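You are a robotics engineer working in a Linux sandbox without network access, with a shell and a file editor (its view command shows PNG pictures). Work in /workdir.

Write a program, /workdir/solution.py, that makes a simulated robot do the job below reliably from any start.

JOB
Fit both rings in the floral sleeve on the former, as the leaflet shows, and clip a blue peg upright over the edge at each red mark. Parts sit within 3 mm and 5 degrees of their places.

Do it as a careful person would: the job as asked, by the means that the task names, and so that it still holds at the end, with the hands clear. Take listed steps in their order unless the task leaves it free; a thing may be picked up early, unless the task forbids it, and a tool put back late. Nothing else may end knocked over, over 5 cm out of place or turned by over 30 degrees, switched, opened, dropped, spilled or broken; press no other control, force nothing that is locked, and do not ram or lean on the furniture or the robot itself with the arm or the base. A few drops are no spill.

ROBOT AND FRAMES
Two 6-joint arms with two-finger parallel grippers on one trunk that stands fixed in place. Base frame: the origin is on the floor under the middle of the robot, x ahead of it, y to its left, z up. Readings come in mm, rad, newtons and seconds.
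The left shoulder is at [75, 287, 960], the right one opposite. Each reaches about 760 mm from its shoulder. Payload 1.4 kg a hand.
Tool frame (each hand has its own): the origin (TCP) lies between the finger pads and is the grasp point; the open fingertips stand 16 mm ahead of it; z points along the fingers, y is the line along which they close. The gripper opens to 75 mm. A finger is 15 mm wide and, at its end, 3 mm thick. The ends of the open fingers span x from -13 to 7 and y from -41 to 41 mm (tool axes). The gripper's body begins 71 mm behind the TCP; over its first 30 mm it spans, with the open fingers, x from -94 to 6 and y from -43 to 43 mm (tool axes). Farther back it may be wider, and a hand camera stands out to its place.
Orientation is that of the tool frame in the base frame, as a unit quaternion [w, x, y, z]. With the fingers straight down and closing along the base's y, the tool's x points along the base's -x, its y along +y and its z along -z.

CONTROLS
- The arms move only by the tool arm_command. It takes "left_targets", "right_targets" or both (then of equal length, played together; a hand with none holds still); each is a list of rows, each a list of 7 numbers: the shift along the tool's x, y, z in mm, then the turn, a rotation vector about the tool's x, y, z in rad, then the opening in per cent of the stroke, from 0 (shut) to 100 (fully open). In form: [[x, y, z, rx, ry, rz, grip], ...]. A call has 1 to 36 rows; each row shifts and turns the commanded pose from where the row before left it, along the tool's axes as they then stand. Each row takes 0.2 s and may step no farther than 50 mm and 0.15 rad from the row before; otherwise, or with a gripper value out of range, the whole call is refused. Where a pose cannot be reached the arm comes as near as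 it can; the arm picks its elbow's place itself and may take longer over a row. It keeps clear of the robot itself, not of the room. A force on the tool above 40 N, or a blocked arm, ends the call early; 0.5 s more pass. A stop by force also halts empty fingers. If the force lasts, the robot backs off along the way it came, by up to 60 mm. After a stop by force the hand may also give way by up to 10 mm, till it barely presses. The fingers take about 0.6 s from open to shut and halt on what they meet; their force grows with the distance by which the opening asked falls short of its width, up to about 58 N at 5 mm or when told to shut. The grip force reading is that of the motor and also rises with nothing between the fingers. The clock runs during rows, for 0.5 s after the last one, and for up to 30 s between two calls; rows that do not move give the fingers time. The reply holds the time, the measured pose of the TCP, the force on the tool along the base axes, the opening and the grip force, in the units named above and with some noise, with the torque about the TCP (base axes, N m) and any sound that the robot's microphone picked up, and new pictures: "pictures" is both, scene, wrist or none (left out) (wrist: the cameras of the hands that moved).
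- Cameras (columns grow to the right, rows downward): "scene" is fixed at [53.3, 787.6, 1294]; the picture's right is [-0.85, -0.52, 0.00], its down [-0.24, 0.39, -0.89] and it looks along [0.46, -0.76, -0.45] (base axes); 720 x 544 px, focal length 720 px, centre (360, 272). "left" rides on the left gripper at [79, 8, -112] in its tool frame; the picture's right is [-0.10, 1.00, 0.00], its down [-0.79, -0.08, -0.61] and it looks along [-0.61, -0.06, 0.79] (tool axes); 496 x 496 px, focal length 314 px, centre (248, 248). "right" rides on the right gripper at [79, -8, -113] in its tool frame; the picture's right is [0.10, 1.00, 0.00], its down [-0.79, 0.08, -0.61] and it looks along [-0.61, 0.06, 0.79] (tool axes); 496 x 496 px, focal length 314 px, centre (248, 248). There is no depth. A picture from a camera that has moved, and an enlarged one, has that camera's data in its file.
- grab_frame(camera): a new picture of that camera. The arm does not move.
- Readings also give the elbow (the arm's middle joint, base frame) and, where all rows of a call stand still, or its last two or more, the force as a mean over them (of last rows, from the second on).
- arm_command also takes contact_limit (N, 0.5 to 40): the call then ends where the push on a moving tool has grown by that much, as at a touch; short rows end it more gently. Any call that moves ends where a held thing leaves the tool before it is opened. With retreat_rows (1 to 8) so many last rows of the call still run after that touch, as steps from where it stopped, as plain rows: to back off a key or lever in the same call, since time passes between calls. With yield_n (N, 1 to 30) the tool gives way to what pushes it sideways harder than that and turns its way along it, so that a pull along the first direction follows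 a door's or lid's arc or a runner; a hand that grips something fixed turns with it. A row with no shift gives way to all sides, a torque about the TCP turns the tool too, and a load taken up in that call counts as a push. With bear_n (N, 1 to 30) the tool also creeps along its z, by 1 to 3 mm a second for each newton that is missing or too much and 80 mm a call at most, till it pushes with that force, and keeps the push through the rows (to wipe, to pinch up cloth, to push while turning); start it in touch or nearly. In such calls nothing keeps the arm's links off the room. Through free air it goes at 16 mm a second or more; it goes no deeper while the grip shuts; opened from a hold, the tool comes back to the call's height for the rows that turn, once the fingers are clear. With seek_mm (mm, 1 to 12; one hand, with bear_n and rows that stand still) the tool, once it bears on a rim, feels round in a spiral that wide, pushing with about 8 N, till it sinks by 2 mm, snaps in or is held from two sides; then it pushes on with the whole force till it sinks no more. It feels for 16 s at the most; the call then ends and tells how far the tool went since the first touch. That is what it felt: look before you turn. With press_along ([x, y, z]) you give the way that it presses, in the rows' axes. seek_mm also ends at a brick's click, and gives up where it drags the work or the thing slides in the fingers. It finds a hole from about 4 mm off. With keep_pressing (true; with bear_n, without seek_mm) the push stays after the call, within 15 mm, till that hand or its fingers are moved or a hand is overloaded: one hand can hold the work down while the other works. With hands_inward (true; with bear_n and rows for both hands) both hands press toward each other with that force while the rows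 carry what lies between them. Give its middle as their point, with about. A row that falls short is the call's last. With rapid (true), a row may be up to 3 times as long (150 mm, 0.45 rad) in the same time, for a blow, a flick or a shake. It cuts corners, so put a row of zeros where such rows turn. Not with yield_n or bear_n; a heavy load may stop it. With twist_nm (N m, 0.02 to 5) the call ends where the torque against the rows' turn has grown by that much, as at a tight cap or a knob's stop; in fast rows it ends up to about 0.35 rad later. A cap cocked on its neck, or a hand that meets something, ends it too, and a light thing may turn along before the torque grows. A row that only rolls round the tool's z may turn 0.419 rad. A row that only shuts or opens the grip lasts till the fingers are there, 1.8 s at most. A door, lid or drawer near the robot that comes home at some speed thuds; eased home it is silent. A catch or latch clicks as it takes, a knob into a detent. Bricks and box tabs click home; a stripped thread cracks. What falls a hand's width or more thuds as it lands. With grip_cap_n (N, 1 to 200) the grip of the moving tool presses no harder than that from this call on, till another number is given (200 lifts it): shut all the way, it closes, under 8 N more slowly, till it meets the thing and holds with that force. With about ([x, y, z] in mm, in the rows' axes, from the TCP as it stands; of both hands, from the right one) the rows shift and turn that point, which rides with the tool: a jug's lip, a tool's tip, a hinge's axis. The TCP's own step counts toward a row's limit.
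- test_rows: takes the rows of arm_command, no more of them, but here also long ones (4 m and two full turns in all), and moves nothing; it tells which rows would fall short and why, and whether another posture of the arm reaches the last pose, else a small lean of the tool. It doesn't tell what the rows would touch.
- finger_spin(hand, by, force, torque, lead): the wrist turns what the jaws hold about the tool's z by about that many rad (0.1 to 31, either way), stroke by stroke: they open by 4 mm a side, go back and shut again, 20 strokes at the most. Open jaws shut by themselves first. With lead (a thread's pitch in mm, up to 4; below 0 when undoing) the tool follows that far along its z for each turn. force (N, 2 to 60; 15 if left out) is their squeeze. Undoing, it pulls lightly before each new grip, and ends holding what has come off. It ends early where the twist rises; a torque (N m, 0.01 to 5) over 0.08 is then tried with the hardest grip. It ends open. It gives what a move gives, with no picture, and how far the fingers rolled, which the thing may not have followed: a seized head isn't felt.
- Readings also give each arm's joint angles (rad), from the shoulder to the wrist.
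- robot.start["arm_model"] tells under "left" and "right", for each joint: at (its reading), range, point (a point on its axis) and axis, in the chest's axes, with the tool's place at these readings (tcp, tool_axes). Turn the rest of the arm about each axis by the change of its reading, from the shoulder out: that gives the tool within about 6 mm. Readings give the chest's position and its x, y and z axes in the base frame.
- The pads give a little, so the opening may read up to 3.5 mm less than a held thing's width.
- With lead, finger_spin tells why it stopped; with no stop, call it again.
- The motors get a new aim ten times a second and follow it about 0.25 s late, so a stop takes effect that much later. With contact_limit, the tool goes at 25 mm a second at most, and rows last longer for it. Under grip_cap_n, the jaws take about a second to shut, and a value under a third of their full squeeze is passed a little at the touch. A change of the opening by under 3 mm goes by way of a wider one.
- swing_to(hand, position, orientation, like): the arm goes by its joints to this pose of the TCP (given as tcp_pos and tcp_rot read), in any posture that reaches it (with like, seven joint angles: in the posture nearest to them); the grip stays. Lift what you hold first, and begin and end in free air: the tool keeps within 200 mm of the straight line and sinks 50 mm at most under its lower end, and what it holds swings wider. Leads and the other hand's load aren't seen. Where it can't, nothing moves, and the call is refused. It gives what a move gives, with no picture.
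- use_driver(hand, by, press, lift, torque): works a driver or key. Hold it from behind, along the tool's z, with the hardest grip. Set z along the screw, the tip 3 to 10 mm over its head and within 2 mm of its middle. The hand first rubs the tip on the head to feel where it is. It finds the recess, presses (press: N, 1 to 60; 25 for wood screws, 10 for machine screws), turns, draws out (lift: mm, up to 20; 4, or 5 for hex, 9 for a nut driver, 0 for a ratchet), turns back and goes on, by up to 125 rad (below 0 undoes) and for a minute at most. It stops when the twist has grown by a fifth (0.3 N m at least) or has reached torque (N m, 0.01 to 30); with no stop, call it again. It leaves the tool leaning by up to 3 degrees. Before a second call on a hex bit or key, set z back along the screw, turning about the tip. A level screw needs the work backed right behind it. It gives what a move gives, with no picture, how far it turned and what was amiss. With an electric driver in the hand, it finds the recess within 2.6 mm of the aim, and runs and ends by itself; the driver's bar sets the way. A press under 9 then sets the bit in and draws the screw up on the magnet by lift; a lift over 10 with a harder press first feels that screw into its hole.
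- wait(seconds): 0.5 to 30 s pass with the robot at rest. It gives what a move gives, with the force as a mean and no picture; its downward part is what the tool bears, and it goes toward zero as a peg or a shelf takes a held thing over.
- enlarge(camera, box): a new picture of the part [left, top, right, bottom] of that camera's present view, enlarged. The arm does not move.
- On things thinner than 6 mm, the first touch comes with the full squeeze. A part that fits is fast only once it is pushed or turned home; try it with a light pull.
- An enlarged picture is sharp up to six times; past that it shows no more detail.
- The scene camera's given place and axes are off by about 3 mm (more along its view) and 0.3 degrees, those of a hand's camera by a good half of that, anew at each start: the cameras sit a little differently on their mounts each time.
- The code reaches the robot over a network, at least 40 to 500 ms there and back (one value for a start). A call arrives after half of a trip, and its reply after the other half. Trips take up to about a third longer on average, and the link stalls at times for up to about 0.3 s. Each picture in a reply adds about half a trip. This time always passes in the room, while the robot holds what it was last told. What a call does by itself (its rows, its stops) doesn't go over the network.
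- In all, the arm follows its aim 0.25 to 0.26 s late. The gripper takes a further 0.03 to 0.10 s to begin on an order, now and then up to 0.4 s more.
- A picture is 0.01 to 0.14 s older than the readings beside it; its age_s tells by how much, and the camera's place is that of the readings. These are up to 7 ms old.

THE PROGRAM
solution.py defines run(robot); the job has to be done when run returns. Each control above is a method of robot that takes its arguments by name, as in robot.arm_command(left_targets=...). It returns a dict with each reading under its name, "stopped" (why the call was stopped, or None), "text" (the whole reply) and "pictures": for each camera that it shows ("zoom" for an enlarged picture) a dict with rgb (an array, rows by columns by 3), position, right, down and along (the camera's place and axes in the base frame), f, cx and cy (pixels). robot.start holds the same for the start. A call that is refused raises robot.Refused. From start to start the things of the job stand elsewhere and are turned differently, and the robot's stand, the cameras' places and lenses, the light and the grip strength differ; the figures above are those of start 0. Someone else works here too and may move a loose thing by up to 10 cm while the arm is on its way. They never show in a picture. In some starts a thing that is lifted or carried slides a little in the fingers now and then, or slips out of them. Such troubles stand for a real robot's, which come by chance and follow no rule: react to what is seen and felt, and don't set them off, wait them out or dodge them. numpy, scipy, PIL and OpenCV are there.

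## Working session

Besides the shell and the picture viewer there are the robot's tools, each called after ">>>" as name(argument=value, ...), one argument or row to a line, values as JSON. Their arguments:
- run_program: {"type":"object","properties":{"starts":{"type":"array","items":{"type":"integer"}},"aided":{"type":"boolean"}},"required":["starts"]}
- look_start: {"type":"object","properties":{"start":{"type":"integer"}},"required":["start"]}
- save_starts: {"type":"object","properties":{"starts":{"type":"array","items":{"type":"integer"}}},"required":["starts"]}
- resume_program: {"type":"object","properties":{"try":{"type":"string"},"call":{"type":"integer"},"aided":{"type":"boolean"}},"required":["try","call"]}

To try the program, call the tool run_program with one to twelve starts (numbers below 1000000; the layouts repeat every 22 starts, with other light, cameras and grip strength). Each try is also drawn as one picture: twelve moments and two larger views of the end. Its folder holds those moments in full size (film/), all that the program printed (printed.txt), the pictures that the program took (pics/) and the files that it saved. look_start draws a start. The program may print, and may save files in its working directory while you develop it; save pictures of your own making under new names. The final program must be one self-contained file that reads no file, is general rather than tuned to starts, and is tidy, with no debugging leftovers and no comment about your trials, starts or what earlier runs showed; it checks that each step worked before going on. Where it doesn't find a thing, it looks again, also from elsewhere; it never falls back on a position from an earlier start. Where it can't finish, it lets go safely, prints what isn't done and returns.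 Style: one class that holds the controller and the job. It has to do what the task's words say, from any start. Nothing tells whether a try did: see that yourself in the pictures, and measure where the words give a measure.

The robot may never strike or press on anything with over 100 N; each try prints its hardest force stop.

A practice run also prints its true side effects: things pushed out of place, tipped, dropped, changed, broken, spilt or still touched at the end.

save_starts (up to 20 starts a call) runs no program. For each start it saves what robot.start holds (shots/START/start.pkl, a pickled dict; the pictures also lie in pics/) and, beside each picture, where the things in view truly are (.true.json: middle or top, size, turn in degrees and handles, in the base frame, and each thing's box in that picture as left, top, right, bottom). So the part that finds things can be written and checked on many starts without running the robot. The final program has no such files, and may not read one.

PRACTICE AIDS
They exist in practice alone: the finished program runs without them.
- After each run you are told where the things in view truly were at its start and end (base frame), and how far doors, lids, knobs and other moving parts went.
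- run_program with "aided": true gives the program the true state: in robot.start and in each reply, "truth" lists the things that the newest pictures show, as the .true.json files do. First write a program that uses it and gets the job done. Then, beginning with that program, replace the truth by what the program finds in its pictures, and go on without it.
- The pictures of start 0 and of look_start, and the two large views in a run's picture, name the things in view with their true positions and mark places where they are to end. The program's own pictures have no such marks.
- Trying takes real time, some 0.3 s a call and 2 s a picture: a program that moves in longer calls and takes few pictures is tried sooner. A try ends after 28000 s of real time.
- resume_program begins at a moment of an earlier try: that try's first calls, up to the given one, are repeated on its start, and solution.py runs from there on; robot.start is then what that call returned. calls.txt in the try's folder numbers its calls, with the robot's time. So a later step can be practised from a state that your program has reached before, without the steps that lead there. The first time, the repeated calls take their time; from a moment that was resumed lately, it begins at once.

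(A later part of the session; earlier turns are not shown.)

```bash
cd /workdir && cat pegs.py
```

```text
    # ------------------------------------------------------------ turning the former

    def stand_by(self, hand):
        """Puts a hand where it is out of the other's way and its camera sees the top of the former."""
        aside, distance = (-25, 440) if hand == 'left' else (45, 500)
        goal = self.vantage(hand, Z * 110, aside * DEG, distance, 33 * DEG)
        if np.linalg.norm(goal[:3, 3] - self.tool(hand)[:3, 3]) > 40:
            self.travel(hand, goal)

    def post_tilt(self, hand, *angles):
        return self.best_tilt(hand, lambda tilt: [raised(post_pinch(a, tilt), 10) for a in angles], 42, 70)

    def turn_former(self, hand, post, goal):
        """Turns the former by one of its posts, till that post stands at the goal's bearing."""
        self.stand_by(other(hand))
        if self.turning:
            self.find_turn(other(hand))
        for _ in range(3):
            begin = yaw_of(self.world['former'].pose) + post * 120 * DEG
            angle = wrap(goal - begin)
            if abs(angle) < 5 * DEG:
                return
            tilt = self.post_tilt(hand, begin, goal).tilt
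            self.debug('turn', hand, post, begin / DEG, goal / DEG, tilt / DEG)

            def grasp(turned=0.0):
                return self.world['former'].pose @ post_pinch(post * 120 * DEG + turned, tilt)

            self.arms[hand].grip = 100 * 33 / STROKE
            self.travel(hand, self.lifted(hand, grasp(), 28))
            self.look(hand)
            axes = turn(Z * begin)
            if not self.settle(hand, self.hover(hand, grasp(), 23), spread([3, 2, 5], 1.3), CORNER, axes):
                raise Trouble('the fingers do not line up with the post')
            self.sink(hand, raised(grasp(), 0.5), CORNER)
            if not self.settle(hand, raised(grasp(), 0.5), spread([3, 2.5, 2], 2.2), CORNER, axes, tries=3):
                raise Trouble('the fingers do not get down beside the post')
            arc = np.linspace(0, angle + 2.5 * DEG * np.sign(angle), int(abs(angle) / (6.5 * DEG)) + 2)
            way_points = self.straight(hand, self.tool(hand), *[raised(grasp(turned), -3) for turned in arc[1:]])
            self.set_grip(hand, 0)
            self.check_grip(hand, 'post', POST_WIDTH - 2.5, POST_WIDTH + 2.5)
            self.turning = angle
            self.follow(hand, way_points, 42, pause=1, opening=33)
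            self.rise(hand, 30)
            self.find_turn(other(hand))
        raise Trouble('the former does not turn')

    def find_turn(self, hand):
        """Measures how far the former has turned, and checks that all on it has come along."""
        parts = ('former', 'sleeve', 'spoked')
        before = {name: self.world[name] for name in (*parts, *self.clipped.values())}

        def suppose(angle, unsure):
            motion = about(before['former'].pose[:3, 3], Z * angle)
            for name, item in before.items():
                more = doubt([1.2, 1.2, 0], [0, 0, unsure * (name != 'sleeve')])
                self.world[name] = moved(item, motion @ item.pose, item.doubt + more)

        view, best = self.snap(hand, Z * 100, 270), None
        for angle in np.linspace(self.turning, 0, int(abs(self.turning) / (12 * DEG)) + 2):
            suppose(angle, 3.5)
            trial = self.match(hand, view, self.camera(hand), {name: self.world[name] for name in ('board', *parts)})
            self.debug_look(hand, view, trial)
            if best is None or trial.score > best.score:
                best = trial
            if found(trial.things['former'], 0.8) and found(trial.things['spoked'], 0.8):
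                break
        suppose(wrap(yaw_of(best.things['former'].pose) - yaw_of(before['former'].pose)), 1.5)
        self.turning = 0
        self.look(hand, view=view)
        self.debug('turned', 'former', self.world['former'].pose[:3, 3], yaw_of(self.world['former'].pose) / DEG, yaw_of(self.world['spoked'].pose) / DEG)
        self.check_seats()

    def check_seats(self):
        """Stops the work where the spoked ring or the sleeve has left its seat."""
        for name in ('spoked', 'sleeve'):
            if not self.in_place(name, 9, 6) and self.world[name].seen > 100:
                raise Trouble(f'the {NAMES[name]} has left its seat')

    # ------------------------------------------------------------ pressing the sleeve home

    def sleeve_rise(self):
        return apply(self.world['sleeve'].pose, Z * SLEEVE_HEIGHT)[2] - RIM

    def find_rise(self, hand):
        """Measures how the sleeve and its pegs have moved: they can ride up on the spoked ring, and tip with it."""
        sleeve, view = self.world['sleeve'], self.snap(hand, Z * 105, 270)
        pegs = [peg_solids(PEG_CLIPPED, inv(sleeve.pose) @ self.world[peg].pose) for peg in self.clipped.values()]
        lever = carry(-SLEEVE_HEIGHT * Z)
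        shade = thing(sum(pegs, sleeve.solids), sleeve.pose, lever @ doubt([0.7, 0.7, 5], [2.5, 2.5, 0]) @ lever.T)
        result = fit(view, self.camera(hand), [self.world['board'], self.world['former'], shade], [self.screen(other(hand))])
        self.debug_look(hand, view, result)
        step = offset(result.things[2].pose, sleeve.pose)
        self.debug('shade moved', step[:3], step[3:] / DEG, result.things[2].share)
        if found(result.things[2], 0.5) and (abs(step[2]) > 1.5 or np.linalg.norm(step[3:]) > 1.5 * DEG):
            motion, ring = result.things[2].pose @ inv(sleeve.pose), self.world['spoked']
            for name in ('sleeve', *self.clipped.values()):
                item = self.world[name]
                self.world[name] = moved(item, motion @ item.pose, item.doubt + doubt([0.5, 0.5, 1], [0.7, 0.7, 0]))
            self.world['spoked'] = moved(ring, nudge(ring.pose, step * [0, 0, 0, 1, 1, 0]), doubt([0.7, 0.7, 1.5], [2, 2, 0.5]))
        self.look(hand, view=view)

    def press_place(self, hand, near):
        """The tool's pose for pressing on the sleeve's edge between two marks, near that bearing."""
        sleeve = self.world['sleeve'].pose
        angle = near + wrap(yaw_of(self.world['spoked'].pose) - near, 40 * DEG)
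        edge = apply(sleeve, SLEEVE * spoke(angle - yaw_of(sleeve)) + Z * SLEEVE_HEIGHT)
        goals = [laid_on(edge, angle + (180 + askew) * DEG, 85 * DEG, 13) for askew in sorted(range(-35, 36, 5), key=abs)]
        return max(goals, key=lambda goal: min(self.reach(hand, goal, goal @ DRAWN_BACK), 25))

    def reach_over_edge(self, hand, near):
        """Brings the shut fingers level between two pegs, just over the sleeve's edge."""
        self.arms[hand].grip = 100 * 1 / STROKE
        self.travel(hand, raised(self.press_place(hand, near), 14) @ DRAWN_BACK)
        self.look(hand)
        place = self.press_place(hand, near)
        self.debug('press place', hand, bearing(place[:3, 2]) / DEG, self.reach(hand, place), self.reach(hand, place @ DRAWN_BACK), self.clearance(hand, place, 1, 'sleeve', 'spoked'))
        self.settle(hand, raised(place, 14) @ DRAWN_BACK, spread([3, 3, 4], 3), CORNER)
        self.pressing[hand] = place
        self.go(hand, raised(place, 14), pace=10)
        self.settle(hand, raised(place, 8), spread([3, 3, 4], 3), CORNER)

    def bear_down(self, *forces):
        """The hands over the edge press down with these forces, a row for each."""
        rows = {}
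        for hand, place in self.pressing.items():
            q = self.solve(hand, place)[0]
            rows[hand] = self.rows_to(hand, q - np.outer(forces, forward(self.arms[hand].chain, q)[1][2] / STIFFNESS))
        self.borne = 0
        self.send(**rows)
        self.borne = forces[-1]
        self.debug_bear(self.pressing, forces)

    def press_on(self, *forces, **bearings):
        """Lays the named hands on the sleeve's edge near their bearings, and presses with these forces in turn."""
        for hand, near in bearings.items():
            self.reach_over_edge(hand, near)
        self.bear_down(-0.5, 0, 1, 2, 3)
        for hand, place in self.pressing.items():
            if not -12 < (apply(self.tool(hand), CORNER) - apply(place, CORNER))[2] < 6:
                raise Trouble('the fingers do not rest on the edge of the sleeve')
        self.bear_down(*forces)

    def lift_off(self):
        """Takes the hands that press off the sleeve's edge."""
        if self.borne > 0:
            self.bear_down(*np.arange(-1, self.borne - 1, 2.5)[::-1])
        places, self.pressing = self.pressing, {}
        for hand, place in places.items():
            self.go(hand, raised(place, 14), raised(place, 14) @ DRAWN_BACK, pace=14)
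        for hand in places:
            self.arms[hand].grip = 100 * 28 / STROKE
            self.stand_by(hand)

    def hold_down(self, hand, mark):
        """Holds the sleeve down while the other hand clips a peg on at that mark, if there is room for both hands.

        Once the pegs reach more than half round, the snap of one more can set the sleeve riding up.
        """
        angle = yaw_of(self.peg_place(mark))
        if len(self.clipped) >= 5 and (hand == 'right' or angle > 122 * DEG):
            self.press_on(5.5, 8, 10, **{hand: angle - 60 * DEG if hand == 'left' else angle + 140 * DEG})

    def press_home(self, allowed):
        """Where the sleeve has ridden up by more than is allowed, presses it back onto its ledge."""
        for tries in range(5):
            self.debug('RISE', self.sleeve_rise(), lean_of(self.world['sleeve'].pose) / DEG)
            if self.sleeve_rise() < allowed + 0.3 * tries:
                return
            ramp = np.linspace(3, self.press_force, 6)
            try:
                self.press_on(*ramp[1:], *[self.press_force] * 8, *ramp[-2::-1], 1, -1, left=110 * DEG, right=280 * DEG)
            except Trouble as trouble:
                print(f'press_home: {trouble}')
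                self.press_force *= 0.9
            self.lift_off()
            for name in ('sleeve', *self.clipped.values()):
                self.world[name].doubt = self.world[name].doubt + doubt([0, 0, 1.5], 0)
            for hand in HANDS:
                self.find_rise(hand)

    # ------------------------------------------------------------ the pegs

    def peg_place(self, mark, lean=PEG_CLIPPED / 2):
        """The pose of a peg whose jaws close evenly on the ring and the sleeve at that mark.

        At the usual lean its outer half stands upright against the sleeve. Pegs creep upward while the shade
        is handled, so the place lies the lower the more pegs are still to come.
        """
        ring, sleeve = self.world['spoked'].pose, self.world['sleeve'].pose
        angle = yaw_of(ring) + MARKS[mark]
        rim = apply(sleeve, SLEEVE * spoke(angle - yaw_of(sleeve)) + Z * SLEEVE_HEIGHT)
        wall = min((rim - ring[:3, 3]) @ spoke(angle), SLEEVE)
        pivot = ring[:3, 3] * [1, 1, 0] + ((wall + RING - WIRE) / 2 + PEG_RISE * lean) * spoke(angle)
        height = RIM + PEG_RISE + 0.4 * self.sleeve_rise() - PEG_CREEP * (len(MARKS) + 1 - len(self.clipped))
        return pose(pivot + Z * height, turn(Z * angle) @ turn(Y * lean))

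    def peg_aim(self, mark):
        """Where a peg is let go: it leans out a little as it bites."""
        return raised(self.peg_place(mark, 4 * DEG), 0.2)

    def peg_tilt(self, hand, angle):
        """The tilt with which that hand best clips a peg on at that bearing."""
        place = pose(SLEEVE * spoke(angle) + Z * (RIM + PEG_RISE + 22), turn(Z * angle) @ turn(Y * PEG_ON_RAIL / 2))
        rack = [racked_peg(2) @ pose(yaw=10 * DEG)] if hand == 'left' else []
        return self.best_tilt(hand, lambda tilt: [p @ peg_pinch(-np.pi / 2, tilt) for p in [place] + rack], 36, 72)

    def straddle_peg(self, hand, peg, hold):
        """Looks at a standing peg, and brings the open fingers down beside its handles."""
        self.arms[hand].grip = 100 * 32 / STROKE
        grasp = self.world[peg].pose @ hold
        hover = next((z for z in (22, 34, 46) if self.clearance(hand, raised(grasp, z), 32, peg) > 10), 58)
        self.travel(hand, self.lifted(hand, grasp, hover))
        for unsure in (doubt([0.3, 0.6, 1.2], 0.5), doubt([1, 6, 3], [5, 2, 2])):
            self.world[peg].doubt = self.world[peg].doubt + unsure
            self.look(hand)
            if found(self.world[peg], 0.45, 15):
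                break
        else:
            raise Trouble('a peg is not in its place')
        rest = self.world[peg].pose
        self.go(hand, raised(rest @ hold, 14), raised(rest @ hold, 1), pace=12)
        self.settle(hand, rest @ hold, spread([2, 1.5, 1.3], 1.5), CORNER, rest[:3, :3])

    def lift_peg(self, hand, peg, hold, height):
        """Pinches a standing peg's handles, which opens its jaws, and lifts it by that height."""
        self.straddle_peg(hand, peg, hold)
        tool = self.tool(hand)
        self.rise(hand, height, shut=True)
        self.check_grip(hand, peg, 3, 10)
        held = inv(tool) @ self.world[peg].pose
        held = about(CORNER, np.cross(held[:3, 0], Y * np.sign(held[1, 0]))) @ held
        held[1, 3] = 0
        self.hold(hand, peg, thing(peg_solids(PEG_OPEN), held), doubt(0.25, 0.2), doubt([3.5, 0.3, 3.5], [1, 6, 1]), tool)

    def release_peg(self, hand):
        """Lets the held peg's jaws close on the edge, and lifts the fingers clear."""
        peg = self.arms[hand].held
        self.let_go(hand, 28)
        self.world[peg] = thing(peg_solids(PEG_CLIPPED), self.world[peg].pose,
                                doubt([1.2, 1.2, 1.8], 2.5), doubt([0.2, 0.2, 0.3], 0.25))
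        self.lift_off()
        self.rise(hand, 24)

    def rail_hold(self, hand, peg, place, tilt):
        """A pinch at that tilt on the peg, were it standing at that place on the rail, or None."""
        for askew, spare, room in ((5, 20, 8), (10, 8, 1)):
            hold = peg_pinch((askew - 90) * DEG, tilt)
            if self.reach(hand, place @ hold, raised(place @ hold, 26)) > spare and self.clearance(hand, place @ hold, 32, peg) > room:
                return hold

    def slide_peg(self, hand, peg, tilt):
        """Slides a peg along the rail to where the fingers can take it at that tilt."""
        start = self.world[peg].pose
        places = (pose([PEG_SLOTS[0][0], y, PEG_SLOTS[0][2]], racked_peg(0)[:3, :3])
                  for y in np.arange(RAIL_END, start[1, 3], 15.0)[::-1])
        places = [place for place in places if self.rail_hold(hand, peg, place, tilt) is not None][:3]
        if not places:
            raise Trouble('a peg cannot be taken from the rail')
        holds = [peg_pinch(heading * DEG, lean * DEG) for heading in (-85, 85) for lean in (40, 30, 20, 10)]
        hold = max(holds, key=lambda h: min(30, self.reach(hand, raised(start @ h, 22), places[-1] @ h)))
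        self.debug('slide', peg, start[1, 3], places[-1][1, 3], bearing(hold[:3, 2]) / DEG, np.arccos(-hold[2, 2]) / DEG)
        self.straddle_peg(hand, peg, hold)
        held = inv(self.tool(hand)) @ self.world[peg].pose
        self.go(hand, raised(self.tool(hand), 2), raised(places[-1] @ inv(held), 1), pace=25, shut=True, pause=2, opening=28)
        place = pose([places[-1][0, 3], *(self.tool(hand) @ held)[1:3, 3]], places[-1][:3, :3])
        self.debug('slid to', place[:3, 3] - places[-1][:3, 3])
        self.world[peg] = moved(self.world[peg], place, doubt([0.3, 2.5, 2], [3, 0.5, 0.5]))
        self.rise(hand, 24)

    def fetch_peg(self, hand, tilt):
        """Takes a peg off the rail: the left hand from the left end of the row, the right from the right end."""
        if not self.racked:
            raise Trouble('no peg is left on the rail')
        peg = (max if hand == 'left' else min)(self.racked, key=lambda name: self.world[name].pose[1, 3])
        if self.rail_hold(hand, peg, self.world[peg].pose, tilt) is None:
            self.slide_peg(hand, peg, tilt)
        hold = self.rail_hold(hand, peg, self.world[peg].pose, tilt)
        if hold is None:
            raise Trouble('a peg cannot be taken from the rail')
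        self.debug('fetch', hand, peg, tilt / DEG, bearing(hold[:3, 2]) / DEG)
        self.lift_peg(hand, peg, hold, 26)
        self.racked.remove(peg)

    def peg_stage(self, hand, mark, height=0):
        """The tool's pose with the held peg where it is let go, or hovering so high over that."""
        goal = self.peg_aim(mark) @ inv(self.arms[hand].load.pose)
        return self.hover(hand, goal, height) if height else goal

    def bring_peg(self, hand, mark, height=22):
        """Carries the held peg to a mark, and watches and corrects it till its open jaws stand just over the edge."""
        arm = self.arms[hand]
        jaws, within = pose(-Z * 30), spread([1.2, 1.7, 4], [1.8, 1.8, 3])
        middle = self.peg_place(mark)[:3, 3] * [0.5, 0.5, 0.9]
        self.travel(hand, self.lifted(hand, self.peg_stage(hand, mark), 34))
        self.unsure_hold(hand, 1.5, 2.0)
        self.watch(hand, middle, 200)
        self.go(hand, self.peg_stage(hand, mark, height), pace=8)
        for attempt in range(7):
            self.settle(hand, self.peg_stage(hand, mark, height), 0.8 * within, (arm.load.pose @ jaws)[:3, 3],
                        self.peg_aim(mark)[:3, :3], tries=4)
            self.watch(hand, middle, 200, own=attempt % 2 == 0)
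            error = offset(inv(self.peg_stage(hand, mark, height) @ arm.load.pose) @ self.carried(hand).pose @ jaws, jaws)
            self.debug('peg error', height, error[:3], error[3:] / DEG)
            if (np.abs(error) < within * (1 + attempt / 8)).all():
                return
        raise Trouble('a peg does not line up')

    def seat_peg(self, hand, mark, lined_up):
        """Lowers the held peg's open jaws astride the edge; where they end amiss, lifts them a little and does it anew."""
        point, axes = apply(self.arms[hand].load.pose, -Z * 8), self.peg_aim(mark)[:3, :3]
        for attempt in range(5):
            if attempt:
                self.go(hand, self.peg_stage(hand, mark, 8), pace=8)
            if attempt or not lined_up:
                self.settle(hand, self.peg_stage(hand, mark, 8), spread([2.2, 1.5, 5], [1.8, 2.5, 3.5]), point, axes, tries=2)
            error = self.sink(hand, self.peg_stage(hand, mark), point) @ axes
            if abs(error[0]) < 3 and np.hypot(*error[1:]) < 1.9 + 0.25 * attempt:
                return
        raise Trouble('a peg does not get down over the edge')

    def peg_sits(self, mark, shift=2.4, lean=4.0):
        """Whether the peg at that mark was last seen upright at its place."""
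        peg = self.world[self.clipped[mark]]
        error = offset(inv(self.peg_place(mark)) @ peg.pose, np.eye(4))
        self.debug('peg placed', mark, error[:3], error[3:] / DEG, peg.seen, peg.share)
        return np.linalg.norm(error[:3]) < shift and np.linalg.norm(error[3:5]) < lean * DEG

    def clip_peg(self, hand, mark):
        """Clips a peg from the rail over the edge at a mark, and sets it right where it is not."""
        arm = self.arms[hand]
        tilt = self.peg_tilt(hand, yaw_of(self.peg_place(mark))).tilt
        self.stand_by(other(hand))
        for _ in range(3):
            new = mark not in self.clipped
            if new:
                if arm.held is None:
                    self.fetch_peg(hand, tilt)
                self.bring_peg(hand, mark)
            else:
                self.lift_peg(hand, self.clipped[mark], peg_pinch(-np.pi / 2, tilt), 8)
                del self.clipped[mark]
            self.hold_down(other(hand), mark)
            self.debug_held(hand, mark)
            self.seat_peg(hand, mark, lined_up=new)
            peg = self.clipped[mark] = arm.held
            self.release_peg(hand)
            self.find_rise(other(hand))
            seen = found(self.world[peg], 0.55)
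            self.look(hand)
            if not seen and not found(self.world[peg], 0.55):
                raise Trouble('a peg did not stay on the edge')
            self.press_home(3.0)
            self.check_seats()
            if self.peg_sits(mark):
                return

    def plan_pegs(self):
        """The bearings at which the right and the left hand stop turning each post, and the hand for the peg before it."""
        def post(hand, angle):
            return self.post_tilt(hand, angle).cost

        def peg(hand, angle):
            return self.peg_tilt(hand, angle).cost

        def strain(*costs):
            return max(costs) + 0.1 * sum(costs)

        last = min(np.array([120, 125]) * DEG, key=lambda a: 8 * (a > 121 * DEG) + strain(
            post('left', a), post('right', a + 120 * DEG), peg('right', a + 20 * DEG), min(peg(h, a - 20 * DEG) for h in HANDS)))
        half = min(np.arange(160, 201, 10) * DEG, key=lambda a: strain(post('left', a), post('right', a), peg('right', a - 60 * DEG)))
        return half, last, min(HANDS, key=lambda hand: peg(hand, last - 20 * DEG))

    # ------------------------------------------------------------ the job

    def steps(self):
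        """The leaflet's steps. The former is turned to bring each mark within reach, and ends as it stood."""
        for step in (self.survey, self.fit_plain_ring, self.fit_sleeve, self.fit_spoked_ring):
            yield step,
        half, last, hand = self.plan_pegs()
        self.debug('plan', half / DEG, last / DEG, hand)
        for post in (2, 0, 1):
            yield self.turn_former, 'right', post, 200 * DEG if post == 1 and half < 185 * DEG else half
            yield self.clip_peg, 'right', (3 * post - 2) % 9
            yield self.turn_former, 'right', post, half
            yield self.turn_former, 'left', post, last
            yield self.clip_peg, hand, (3 * post - 1) % 9
            yield self.clip_peg, 'right', 3 * post
        yield self.press_home, 0.9

    def recover(self):
        """After a step has failed: finds out what the hands still hold, and lifts them clear."""
        self.lift_off()
        for hand, arm in self.arms.items():
            if arm.held is not None and self.width(hand) < 0.45 * arm.held_width:
                self.debug('LOST', hand, arm.held, self.carried(hand).pose[:3, 3])
                name = arm.held
                self.let_go(hand, 20)
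                self.racked.discard(name)
                if name not in NAMES:
                    del self.world[name]
            elif arm.held is None and arm.grip == 0:
                self.set_grip(hand, min(self.width(hand) + 14, STROKE))
            if arm.sightings and self.clearance(hand, self.tool(hand), self.width(hand)) < 25:
                self.rise(hand, 20)
                self.go(hand, self.lifted(hand, self.tool(hand), 35), pace=20)

    def attempt(self, step, *arguments):
        """Does a step; where it fails, recovers and does it anew."""
        for tries_left in (3, 2, 1, 0):
            try:
                return step(*arguments)
            except (Trouble, self.robot.Refused) as trouble:
                print(f'{step.__name__}: {trouble}')
                self.debug('TROUBLE', trouble)
                self.recover()
                if not tries_left:
                    raise

    def withdraw(self):
        """Puts back whatever a hand still holds, and takes the hands away from the work."""
        for hand, arm in self.arms.items():
            if arm.held is not None:
                self.travel(hand, self.lifted(hand, arm.origin, 40))
                self.settle(hand, raised(arm.origin, 30), spread([1.5, 1.5, 4], 1.5), CORNER)
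                self.descend(hand, arm.origin, spread(2, 2), np.eye(3))
                self.let_go(hand, arm.held_width + 14)
                self.rise(hand, 30)
            if arm.sightings:
                self.stand_by(hand)

    def undone(self):
        """What is not done, after a last look with both cameras."""
        if 'spoked' in self.fitted:
            for hand in HANDS:
                self.look(hand, Z * 105, 270)
            self.fitted -= {name for name in ('sleeve', 'spoked') if not self.in_place(name, 3, 5)}
        amiss = [f'the {NAMES[name]} is not in its place' for name in HOME if name not in self.fitted]
        amiss += [f'the peg at mark {mark + 1} sits amiss' for mark in self.clipped if not self.peg_sits(mark, 3, 5)]
        return amiss + [f'mark {mark + 1} has no peg' for mark in range(9) if mark not in self.clipped]

    def run(self):
        try:
            for step in self.steps():
                self.debug_step(step)
                self.attempt(*step)
        except (Trouble, self.robot.Refused):
            print('The job is given up.')
        try:
            self.attempt(self.withdraw)
        except (Trouble, self.robot.Refused):
            print('The hands could not be withdrawn.')
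        amiss = self.undone()
        print('Not done: ' + '; '.join(amiss) + '.' if amiss else 'Done.')
```

```bash
cd /workdir && cat core.py
```

```text
from kit import *

HANDS = ('left', 'right')
STROKE = 75.0
STILL = [0.0] * 6
FRICTION = np.array([3.4, 17, 8, 9.5, 5, 5.3]) * 1e-3    # how far each joint trails its command, rad
SOFT_STEP = np.array([2, 1.5, 6, 9, 2.5, 2]) * 1e-3      # a joint trails less in steps smaller than this, rad
PLAY = np.array([4, 1, 1, 1, 2, 2]) * 1e-3               # half the play between motor and link, rad
LOST = np.array([2.6, 0, 0, 0, 0, 0]) * 1e-3             # how much of that a link is first taken to lag by, rad
STIFFNESS = np.array([80, 80, 80, 10, 10, 10]) * 1e3     # of the joints, N mm a rad
RUN_UP = 0.016                                           # a turn in which the shoulder is sure to break loose, rad
BOARD_HEIGHT = 750.0                                     # a first guess at a table top; the pictures correct it
NAMES = {'plain': 'plain ring', 'sleeve': 'sleeve', 'spoked': 'spoked ring', 'post': 'post'}


class Trouble(Exception):
    """A step did not work."""


def other(hand):
    return HANDS[hand == 'left']


def found(item, share=0.7, count=25):
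    return item.seen >= count and item.share >= share


class Job:
    def __init__(self, robot):
        self.robot = robot
        self.readings = dict(robot.start)
        self.board = np.eye(4)
        self.world = {}
        self.racked, self.clipped, self.fitted = set(range(9)), {}, set()
        self.turning = 0                       # a turn of the former that has not been measured yet
        self.press_force = 17.0                # with which each hand presses the sleeve down, N
        self.pressing, self.borne = {}, 0      # where hands lie on the sleeve's edge, and how hard they press
        self.rested = True                     # whether the readings are those of arms that have come to rest
        self.arms = {}
        for hand in HANDS:
            chain = calibrate_chain(make_chain(robot.start, hand))
            self.arms[hand] = Rec(chain=chain, q=chain.at, aim=chain.at, commanded=chain.tool, sag=np.zeros(6),
                                  play=np.zeros(6), travel=np.zeros(6), overshoot=1.0, grip=100.0,
                                  sightings=[], bodies={}, held=None, load=None, lens=make_view(robot.start['pictures'][hand]))
        self.note(robot.start)
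        for arm in self.arms.values():
            arm.mount = inv(forward(arm.chain, arm.q)[0]) @ arm.lens.pose

    # ------------------------------------------------------------ readings and their errors

    def note(self, reply):
        """Takes in a reply; the joint readings are sharpened with the tool's finer position."""
        self.readings.update(reply)
        for hand, arm in self.arms.items():
            q = np.array(self.readings[hand + '_joint angles'])[JOINTS]
            w, x, y, z = self.readings[hand + '_tcp_rot']
            read = pose(self.readings[hand + '_tcp_pos'], Rotation.from_quat([x, y, z, w]).as_matrix())
            tool, jacobian = forward(arm.chain, q)
            weight = 1 / spread(0.12, 0.05)
            a = jacobian * weight[:, None]
            q = q + np.linalg.solve(a.T @ a + np.eye(6) / 0.5e-3 ** 2, a.T @ (offset(read, tool) * weight))
            change = q - arm.q
            arm.play = np.clip(arm.play + change / PLAY, -1, 1)
            arm.travel = arm.travel + np.where(np.abs(change) > 0.8e-3, np.abs(change), 0)
            arm.q = q
        return reply

    def width(self, hand):
        return self.readings[hand + '_grip_width']

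    def posture(self, hand, q, play=None):
        """The tool's pose as read (board frame), and the terms in which the reading's error is modelled."""
        arm = self.arms[hand]
        play = arm.play if play is None else play
        tool, jacobian = forward(arm.chain, q - LOST * play)
        base = carry(tool[:3, 3] - arm.chain.points[0])
        own = np.kron(np.eye(2), tool[:3, :3])
        load = (carry(tool[:3, :3] @ [-44, 0, -120]) @ jacobian)[2] / 500
        terms = np.c_[jacobian * 2.5 * DEG, base * spread(15, 2), own * spread(3, 1), jacobian * load * DEG,
                      jacobian * (q - arm.chain.at) * 0.7 * DEG, jacobian * (PLAY - LOST) * play]
        to_board = np.kron(np.eye(2), self.board[:3, :3].T)
        return Rec(q=q, pose=inv(self.board) @ tool, terms=to_board @ terms, jacobian=to_board @ jacobian,
                   travel=arm.travel + np.abs(q - arm.q))

    @staticmethod
    def stacked(postures):
        return Rec(**{key: np.array([vars(p)[key] for p in postures]) for key in ('q', 'terms', 'jacobian', 'travel')})

    @staticmethod
    def kinship(a, b):
        """Covariance of the reading errors between two stacks of postures."""
        near = np.exp(-0.5 * ((a.q[:, None] - b.q) ** 2).sum(2) / 0.6 ** 2)
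        recent = np.exp(-np.abs(a.travel[:, None] - b.travel) / 0.02) * (0.3 * PLAY) ** 2
        out = (a.jacobian[:, None] * recent[:, :, None]) @ b.jacobian.transpose(0, 2, 1)
        out = (out + near[:, :, None, None] * doubt(1.5, 0.3)).transpose(0, 2, 1, 3).reshape(6 * len(a.q), -1)
        return out + a.terms.reshape(len(out), -1) @ b.terms.reshape(6 * len(b.q), -1).T

    def learn(self, hand, tool, point, unsure, beyond=np.zeros(6)):
        """Adds a sighting of where the tool truly is; its covariance and a further step are given about that point.

        Earlier sightings from nearby that it plainly contradicts are dropped.
        """
        arm = self.arms[hand]
        here = self.posture(hand, arm.q)
        lever = carry(tool[:3, 3] - point)
        here.error, here.doubt = offset(tool, here.pose) + lever @ beyond, lever @ unsure @ lever.T + doubt(0.1, 0.03)
        surprise = here.error - offset(self.tool(hand), here.pose)
        if surprise @ np.linalg.solve(self.tool_doubt(hand, tool[:3, 3]) + here.doubt, surprise) > 60:
            self.debug('SURPRISE', hand, surprise[:3], surprise[3:] / DEG)
            arm.sightings = [s for s in arm.sightings if np.linalg.norm(s.q - arm.q) > 0.4]
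        if len(arm.sightings) >= 40:
            qs = np.array([s.q for s in arm.sightings] + [arm.q])
            gaps = np.linalg.norm(qs[:, None] - qs, axis=2) + np.tril(np.full((len(qs),) * 2, 99.0))
            del arm.sightings[gaps.min(1)[:-4].argmin()]
        arm.sightings.append(here)
        arm.stack = self.stacked(arm.sightings)
        arm.precision = np.linalg.inv(self.kinship(arm.stack, arm.stack) + block_diag(*[s.doubt for s in arm.sightings]))
        arm.weights = arm.precision @ np.concatenate([s.error for s in arm.sightings])

    def truly(self, hand, here):
        arm = self.arms[hand]
        return nudge(here.pose, self.kinship(self.stacked([here]), arm.stack) @ arm.weights) if arm.sightings else here.pose

    def tool(self, hand):
        """The tool's true pose in the board's frame."""
        return self.truly(hand, self.posture(hand, self.arms[hand].q))

    def tool_doubt(self, hand, point):
        """The covariance of the tool's pose, about that point."""
        arm = self.arms[hand]
        here = self.posture(hand, arm.q)
        unsure = self.kinship(self.stacked([here]), self.stacked([here]))
        if arm.sightings:
            link = self.kinship(self.stacked([here]), arm.stack)
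            unsure = unsure - link @ arm.precision @ link.T
        lever = carry(point - self.truly(hand, here)[:3, 3])
        return lever @ unsure @ lever.T

    def solve(self, hand, goal, rounds=2):
        """Joint readings at which the tool truly stands at the goal, with the reach and joint room to spare."""
        chain = self.arms[hand].chain
        read = goal
        for _ in range(rounds):
            here = self.posture(hand, inverse(chain, self.board @ read)[0], np.zeros(6))
            read = goal @ inv(self.truly(hand, here)) @ here.pose
        return inverse(chain, self.board @ read)

    # ------------------------------------------------------------ planning

    def shoulder(self, hand):
        return apply(inv(self.board), self.arms[hand].chain.points[0])

    def reach(self, hand, *goals):
        """The reach that the arm has to spare at the hardest of the goals; a near joint limit counts too."""
        return min(min(spare, 200 * room) for _, spare, room in (self.solve(hand, goal, 1) for goal in goals))

    def best_tilt(self, hand, goals, low, high):
        """The tilt (from low to high degrees) that suits the goals which a function of it gives, with its cost."""
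        options = []
        for tilt in np.arange(low, high + 0.1, 2.0):
            spare = self.reach(hand, *goals(tilt * DEG))
            cost = tilt + 2 * max(tilt - 62, 0) + 2 * max(26 - spare, 0) + 1000 * (spare < 6)
            options.append(Rec(tilt=tilt * DEG, cost=cost))
            if spare > 26:
                break
        return min(options, key=lambda option: option.cost)

    def lifted(self, hand, goal, height):
        """The goal raised by that height; drawn in and turned to point away from the shoulder if the arm needs it."""
        back = unit((self.shoulder(hand) - goal[:3, 3]) * [1, 1, 0])
        swing = np.clip(wrap(bearing(-back) + np.pi / 2 - bearing(goal[:3, 1])), *np.array([-0.4, 0.4]) * height * DEG)
        options = []
        for ease in np.linspace(0, 1, 9):
            option = pose(goal[:3, 3] + height * (Z + ease * back), turn(Z * ease * swing) @ goal[:3, :3])
            options.append((self.reach(hand, option), option))
            if options[-1][0] > 18:
                break
        return max(options, key=lambda option: option[0])[1]

    def leaned(self, hand, goal, pivot, spare=20.0):
        """The goal, with the fingers tipped up about the pivot till the arm has that reach to spare.

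        An arm that is nearly stretched out sways for seconds after a move.
        """
        options = []
        for extra in np.arange(0, 20, 1.0) * DEG:
            option = about(pivot, -goal[:3, 1] * extra) @ goal
            options.append((self.reach(hand, option), option))
            if options[-1][0] > spare:
                break
        return max(options, key=lambda option: option[0])[1]

    def clearance(self, hand, tool, width, *touched):
        """How near the hand and its load come there to the table and to what they are not meant to touch."""
        arm, width = self.arms[hand], round(width)
        if width not in arm.bodies:
            arm.bodies[width] = thing(hand_body(width, arm.mount), np.eye(4))
        riding = [moved(item, tool @ item.pose) for item in (arm.bodies[width], arm.load) if item]
        return min([apply(a.pose, a.cloud)[:, 2].min() + 12 for a in riding]
                   + [gap(a, b) for a in riding for name, b in self.world.items() if name not in touched])

    def vantage(self, hand, target, aside=0.0, distance=330.0, dip=40 * DEG):
        """A pose from which the hand's camera sees the target below its fingers, as near to that as the arm allows."""
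        for ease, stretch in product(np.linspace(0, 1, 11), (80, -100)):
            heading, slope = bearing(target - self.shoulder(hand)) + aside * (1 - ease / 2), dip * (1 - ease / 2)
            axes = tool_axes(heading, 70 * DEG - slope)
            eye = target + (distance + stretch * ease) * (np.sin(slope) * Z - np.cos(slope) * spoke(heading))
            goal = pose(eye - axes @ self.arms[hand].mount[:3, 3], axes)
            if self.reach(hand, goal) > 20:
                return goal
        raise Trouble('there is no place to look from')

    # ------------------------------------------------------------ moving

    def send(self, **rows):
        """Plays the rows given for one hand, or for both at once."""
        for first in range(0, max(map(len, rows.values())), 36):
            reply = self.note(self.robot.arm_command(**{hand + '_targets': rows[hand][first:first + 36] for hand in rows}))
            self.rested = False
            self.debug_send(rows)
            if reply['stopped']:
                self.debug('STOP', reply['text'])
                for hand in rows:
                    arm = self.arms[hand]
                    arm.commanded, arm.aim = forward(arm.chain, arm.q)[0], arm.q
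                    self.swing(hand, arm.q)
                raise Trouble(f'an arm was stopped: {reply["stopped"]}')

    def rows_to(self, hand, aims):
        """The rows that command these joint angles in turn, one or more for each."""
        arm = self.arms[hand]
        aims, rows = list(aims), []
        while aims:
            step = inv(arm.commanded) @ forward(arm.chain, aims[0])[0]
            shift, spin = step[:3, 3].round(1), rotvec(step[:3, :3]).round(3)    # the robot rounds finer rows
            if np.linalg.norm(shift) > 49 or np.linalg.norm(spin) > 0.148:
                aims.insert(0, (arm.aim + aims[0]) / 2)
            else:
                rows.append([*shift.tolist(), *spin.tolist(), arm.grip])
                arm.commanded, arm.aim = arm.commanded @ pose(shift, turn(spin)), aims.pop(0)
        return rows

    def play(self, hand, aims, shut=False, pause=0, opening=None):
        """Commands these joint angles in turn.

        In the same call the fingers may shut first, and open so wide after a pause of so many rows.
        """
        arm = self.arms[hand]
        if shut:
            arm.grip = 0
        rows = [STILL + [0]] * shut + self.rows_to(hand, aims) + [STILL + [arm.grip]] * pause
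        if opening is not None:
            rows.append(STILL + [100 * opening / STROKE])
        self.send(**{hand: rows})
        arm.grip = rows[-1][-1]

    def swing(self, hand, q):
        """Goes to these joint angles by swing_to, which also fixes what the arm is commanded to."""
        arm = self.arms[hand]
        goal = forward(arm.chain, q)[0]
        x, y, z, w = Rotation.from_matrix(goal[:3, :3]).as_quat()
        self.note(self.robot.swing_to(hand=hand, position=goal[:3, 3].tolist(), orientation=[w, x, y, z],
                                      like=np.insert(q, 2, 0.0).tolist()))
        arm.commanded, arm.aim, self.rested = goal, q, False

    def follow(self, hand, way_points, pace, **fingers):
        """Runs through joint way points, leading each joint by its friction; pace is mm a row."""
        arm = self.arms[hand]
        self.debug_go(hand, way_points)
        last, steps = arm.q, []
        for q in way_points:
            count = int(np.linalg.norm((forward(arm.chain, q)[1] @ (q - last))[:3]) / pace * 0.9) + 1
            steps += list(np.linspace(last, q, count + 1)[1:])
            last = q
        lead = arm.sag + FRICTION * np.tanh(np.diff([arm.q] + steps, axis=0) / SOFT_STEP)
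        self.play(hand, np.clip(steps + lead, *arm.chain.limits.T), **fingers)

    def straight(self, hand, last, *goals):
        """Joint way points along straight lines from a pose through the goals."""
        way_points = []
        for goal in goals:
            step = offset(goal, last)
            count = int(max(np.linalg.norm(step[:3]) / 42, np.linalg.norm(step[3:]) / 0.125)) + 1
            way_points += [self.solve(hand, nudge(last, step * (k + 1) / count))[0] for k in range(count)]
            last = goal
        return way_points

    def go(self, hand, *goals, pace=42.0, **fingers):
        """Moves along straight lines through the goals."""
        self.follow(hand, self.straight(hand, self.tool(hand), *goals), pace, **fingers)

    def travel(self, hand, goal):
        """Goes up, across and down to the goal, so high that the hand and its load clear everything."""
        start, width = self.tool(hand), self.arms[hand].grip * STROKE / 100
        for height in np.arange(min(start[2, 3], goal[2, 3]), 460, 20):
            up, down = (self.lifted(hand, end, max(height - end[2, 3], 0)) for end in (start, goal))
            step = offset(down, up)
            count = int(np.linalg.norm(step[:3]) / 30 + np.linalg.norm(step[3:]) / 0.3) + 2
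            across = np.linspace(self.solve(hand, up)[0], self.solve(hand, down)[0], count)
            if all(self.clearance(hand, self.truly(hand, self.posture(hand, q)), width) > 15 for q in across):
                way_points = self.straight(hand, start, up) + list(across[1:]) + self.straight(hand, down, goal)
                return self.follow(hand, way_points, 45.0)
        raise Trouble('there is no free way')

    def rise(self, hand, height, pace=12.0, **fingers):
        """Moves straight up or down with the three joints that work in the arm's upright plane."""
        arm = self.arms[hand]
        tool = self.tool(hand)
        goal = raised(tool, height)
        if height > 0:
            goal = self.leaned(hand, goal, apply(goal, CORNER), min(self.reach(hand, tool) - 1, 12))
        steps = np.linspace(0, offset(goal, tool), int(abs(height) / pace) + 2)
        qs = np.array([self.solve(hand, nudge(tool, step))[0] for step in steps])
        self.follow(hand, arm.q + (qs[1:] - qs[0]) * [0, 1, 1, 1, 0, 0], pace, **fingers)

    def hover(self, hand, goal, height):
        """The pose at that height over the goal from which the tool sinks onto it with its shoulder running."""
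        above = raised(goal, height)
        outward = unit((goal[:3, 3] - self.shoulder(hand)) * [1, 1, 0])
        low, high, farther = (self.solve(hand, place, 1)[0][1] for place in (goal, above, pose(outward) @ above))
        return pose(outward * np.clip((low + RUN_UP - high) / (farther - high), -3, 3)) @ above

    def sink(self, hand, goal, point):
        """Lowers a point of the tool from its hover to its goal in one move, and returns how far off it ends.

        A joint that sticks spoils the height, so the shoulder is always made to run too.
        """
        arm = self.arms[hand]
        q, play = arm.q - [0, RUN_UP, 0, 0, 0, 0], np.r_[arm.play[0], -1, 1, -1, arm.play[4:]]
        aim, weight = raised(goal, arm.overshoot), 1 / spread([1, 1, 0.1], 1)
        for _ in range(3):
            here = self.posture(hand, q, play)
            tool = self.truly(hand, here)
            rates = (carry(tool[:3, :3] @ point) @ here.jacobian)[:, 2:4] * weight[:, None]
            q[2:4] += np.linalg.lstsq(rates, offset(aim @ pose(point), tool @ pose(point)) * weight, rcond=None)[0]
        arm.sag[1:4] = 0
        self.follow(hand, [q], pace=4.5, pause=2)
        self.debug_sunk(hand, goal, point)
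        error = apply(self.tool(hand), point) - apply(goal, point)
        arm.overshoot = np.clip(arm.overshoot - 0.35 * np.clip(error[2], -3, 3), -3, 4)
        return error

    def settle(self, hand, goal, within, point=(0, 0, 0), axes=np.eye(3), tries=5):
        """Brings a point of the tool to its goal by small moves; within is a spread along the axes.

        The shoulder's lift is the roughest joint, so it is left still where the others can do the work.
        Returns whether the point has come near its goal.
        """
        arm = self.arms[hand]
        scale, sag = np.kron(np.eye(2), axes.T) / within[:, None], arm.sag

        def error_after(change):
            tool = self.truly(hand, self.posture(hand, arm.q + change, np.clip(arm.play + change / PLAY, -1, 1)))
            return scale @ offset(goal @ pose(point), tool @ pose(point))

        for attempt in range(tries + 1):
            change = np.zeros(6)
            error = error_after(change)
            if np.abs(error).max() < 1 or attempt == tries:
                self.debug_settled(hand, attempt, error * within)
                near = np.abs(error).max() < 1.5
                arm.sag = arm.sag if near else sag
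                return near
            rates = scale @ carry(self.tool(hand)[:3, :3] @ point) @ self.posture(hand, arm.q).jacobian
            options = []
            for lift in (0, 1):
                a = rates * [1, lift, 1, 1, 1, 1]
                gain = np.linalg.solve(a.T @ a + np.eye(6) / 0.1 ** 2, a.T)
                options.append((((error - a @ gain @ error) ** 2).sum() + 0.3 * ((a[:, 1] * 3e-3) ** 2).sum(), gain))
            gain = min(options, key=lambda option: option[0])[1]
            for _ in range(6):
                change = change + 0.8 * gain @ error_after(change)
            aim = arm.q + change
            self.follow(hand, [aim], pace=8.0)
            arm.sag = np.clip(arm.sag + 0.3 * np.clip(aim - arm.q, -0.01, 0.01), -0.03, 0.03)
            self.debug_settle(hand, error, change, change + arm.q - aim)

    def set_grip(self, hand, width):
        arm = self.arms[hand]
        arm.grip = 100 * width / STROKE
        self.send(**{hand: [STILL + [arm.grip]]})

    # ------------------------------------------------------------ looking

    def snap(self, hand, point=None, size=None):
        """A new picture of that hand's camera; with a point, enlarged to show that size around it."""
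        if not self.rested:
            self.note(self.robot.wait(seconds=0.5))
            self.rested = True
        if point is None:
            return make_view(self.note(self.robot.grab_frame(camera=hand))['pictures'][hand])
        arm = self.arms[hand]
        camera = self.tool(hand) @ arm.mount
        half = np.clip(arm.lens.f * size / 2 / apply(inv(camera), point)[2], arm.lens.size.min() / 12, arm.lens.size.min() / 2)
        middle = np.clip(project(arm.lens, camera, point), half, arm.lens.size - half)
        box = [int(n) for n in np.r_[middle - half, middle + half]]
        return make_view(self.note(self.robot.enlarge(camera=hand, box=box))['pictures']['zoom'])

    def camera(self, hand):
        """That hand's camera as expected, with what rides in front of it."""
        arm = self.arms[hand]
        place = self.tool(hand) @ arm.mount
        screens = [thing(hand_solids(self.width(hand)), np.eye(4))] + [arm.load] * (arm.held is not None)
        return Rec(pose=place, doubt=self.tool_doubt(hand, place[:3, 3]) + doubt(0.5, 0.15),
                   screens=[reframed(s, inv(arm.mount)) for s in screens])

    def screen(self, hand):
        """What that hand hides from the other's camera."""
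        return thing(hand_solids(self.width(hand) + 2), self.tool(hand))

    def carried(self, hand):
        """What that hand holds, in the board's frame."""
        return reframed(self.arms[hand].load, self.tool(hand))

    def match(self, hand, view, camera, things):
        """Fits the named things to a picture; the other things only hide."""
        screens = [item for name, item in self.world.items() if name not in things]
        screens.append(self.screen(other(hand)))
        if self.arms[other(hand)].held is not None and 'load' not in things:
            screens.append(self.carried(other(hand)))
        result = fit(view, camera, list(things.values()), screens)
        result.things = dict(zip(things, result.things))
        return result

    def look(self, hand, point=None, size=None, view=None):
        """Takes a picture and learns from it where the hands, the things and what is held truly are."""
        arm = self.arms[hand]
        view, expected, result = view or self.snap(hand, point, size), self.camera(hand), None
        for stray, slack in ((1, 1), (9, 50)):
            camera = moved(expected, expected.pose, expected.doubt * stray)
            things = {name: moved(item, item.pose, item.doubt + item.slack * slack) for name, item in self.world.items()}
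            trial = self.match(hand, view, camera, things)
            self.debug_look(hand, view, trial)
            if result is None or trial.score > result.score + 0.08:
                result, prior = trial, camera
                self.debug_wide(stray > 1)
            if result.score > 0.6:
                break
        result.view, result.good = view, result.score > 0.42
        if result.good:
            self.learn(hand, result.camera.pose @ inv(arm.mount), result.camera.pose[:3, 3], *evidence(prior, result.camera))
        for name, item in result.things.items():
            if result.good and found(item, 0.55):
                self.world[name] = item
            else:
                self.world[name].seen, self.world[name].share = item.seen, item.share * result.good
        result.camera.doubt = np.zeros((6, 6))
        result.camera.screens = result.camera.screens[:1]
        for holder in HANDS:
            if self.arms[holder].held is not None and (result.good or holder == hand):
                self.track(holder, hand, result)
        return result

    def track(self, holder, hand, result):
        """Finds what a hand holds in a picture, and shares out the news between the hand's pose and its hold."""
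        arm = self.arms[holder]
        load = self.carried(holder)
        place, stray = self.tool(hand) @ arm.mount, 0
        if holder != hand:
            place, stray = result.camera.pose, self.tool_doubt(holder, load.pose[:3, 3]) + doubt(0.2, 0.1)
        # A thing's size in the picture tells little of how far off it is.
        sight = np.r_[load.pose[:3, 3] - place[:3, 3], 0, 0, 0] * 0.4 / load.radius
        camera, seen = moved(result.camera, place, np.outer(sight, sight)), None
        slid = reframed(moved(arm.load, arm.load.pose, arm.load.slide), self.tool(holder)).doubt
        for slack in (load.slack, load.slack + slid):
            expected = moved(load, load.pose, load.doubt + slack + stray)
            trial = self.match(hand, result.view, camera, {'load': expected})
            if seen is None or trial.score > best.score + 0.08 and trial.things['load'].share > 0.75:
                self.debug_slid(seen is not None)
                best, seen, prior = trial, trial.things['load'], expected
            if seen.share > 0.7:
                break
        self.debug_look(hand, result.view, best, load)
        if found(seen, 0.55, 15):
            if holder != hand:
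                hold, (unsure, beyond) = prior.doubt - stray, evidence(prior, seen)
                self.learn(holder, seen.pose @ inv(arm.load.pose), seen.pose[:3, 3], unsure + hold, beyond)
                gain = hold @ np.linalg.inv(prior.doubt)
                seen.doubt = hold - gain @ (prior.doubt - seen.doubt) @ gain.T
            arm.load = reframed(seen, inv(self.tool(holder)))
        arm.load.seen, arm.load.share = seen.seen, seen.share

    def calibrate_camera(self, hand, view):
        """Finds where the camera sits on its mount from the open fingers in its picture."""
        arm = self.arms[hand]
        camera = Rec(pose=arm.mount, doubt=doubt(2.5, 0), screens=[])
        result = fit(view, camera, [thing(finger_contours(self.width(hand)), np.eye(4))])
        self.debug('mount', hand, result.camera.pose[:3, 3], arm.mount[:3, 3], result.score)
        if found(result.things[0]):
            arm.mount = result.camera.pose
        return found(result.things[0])
```

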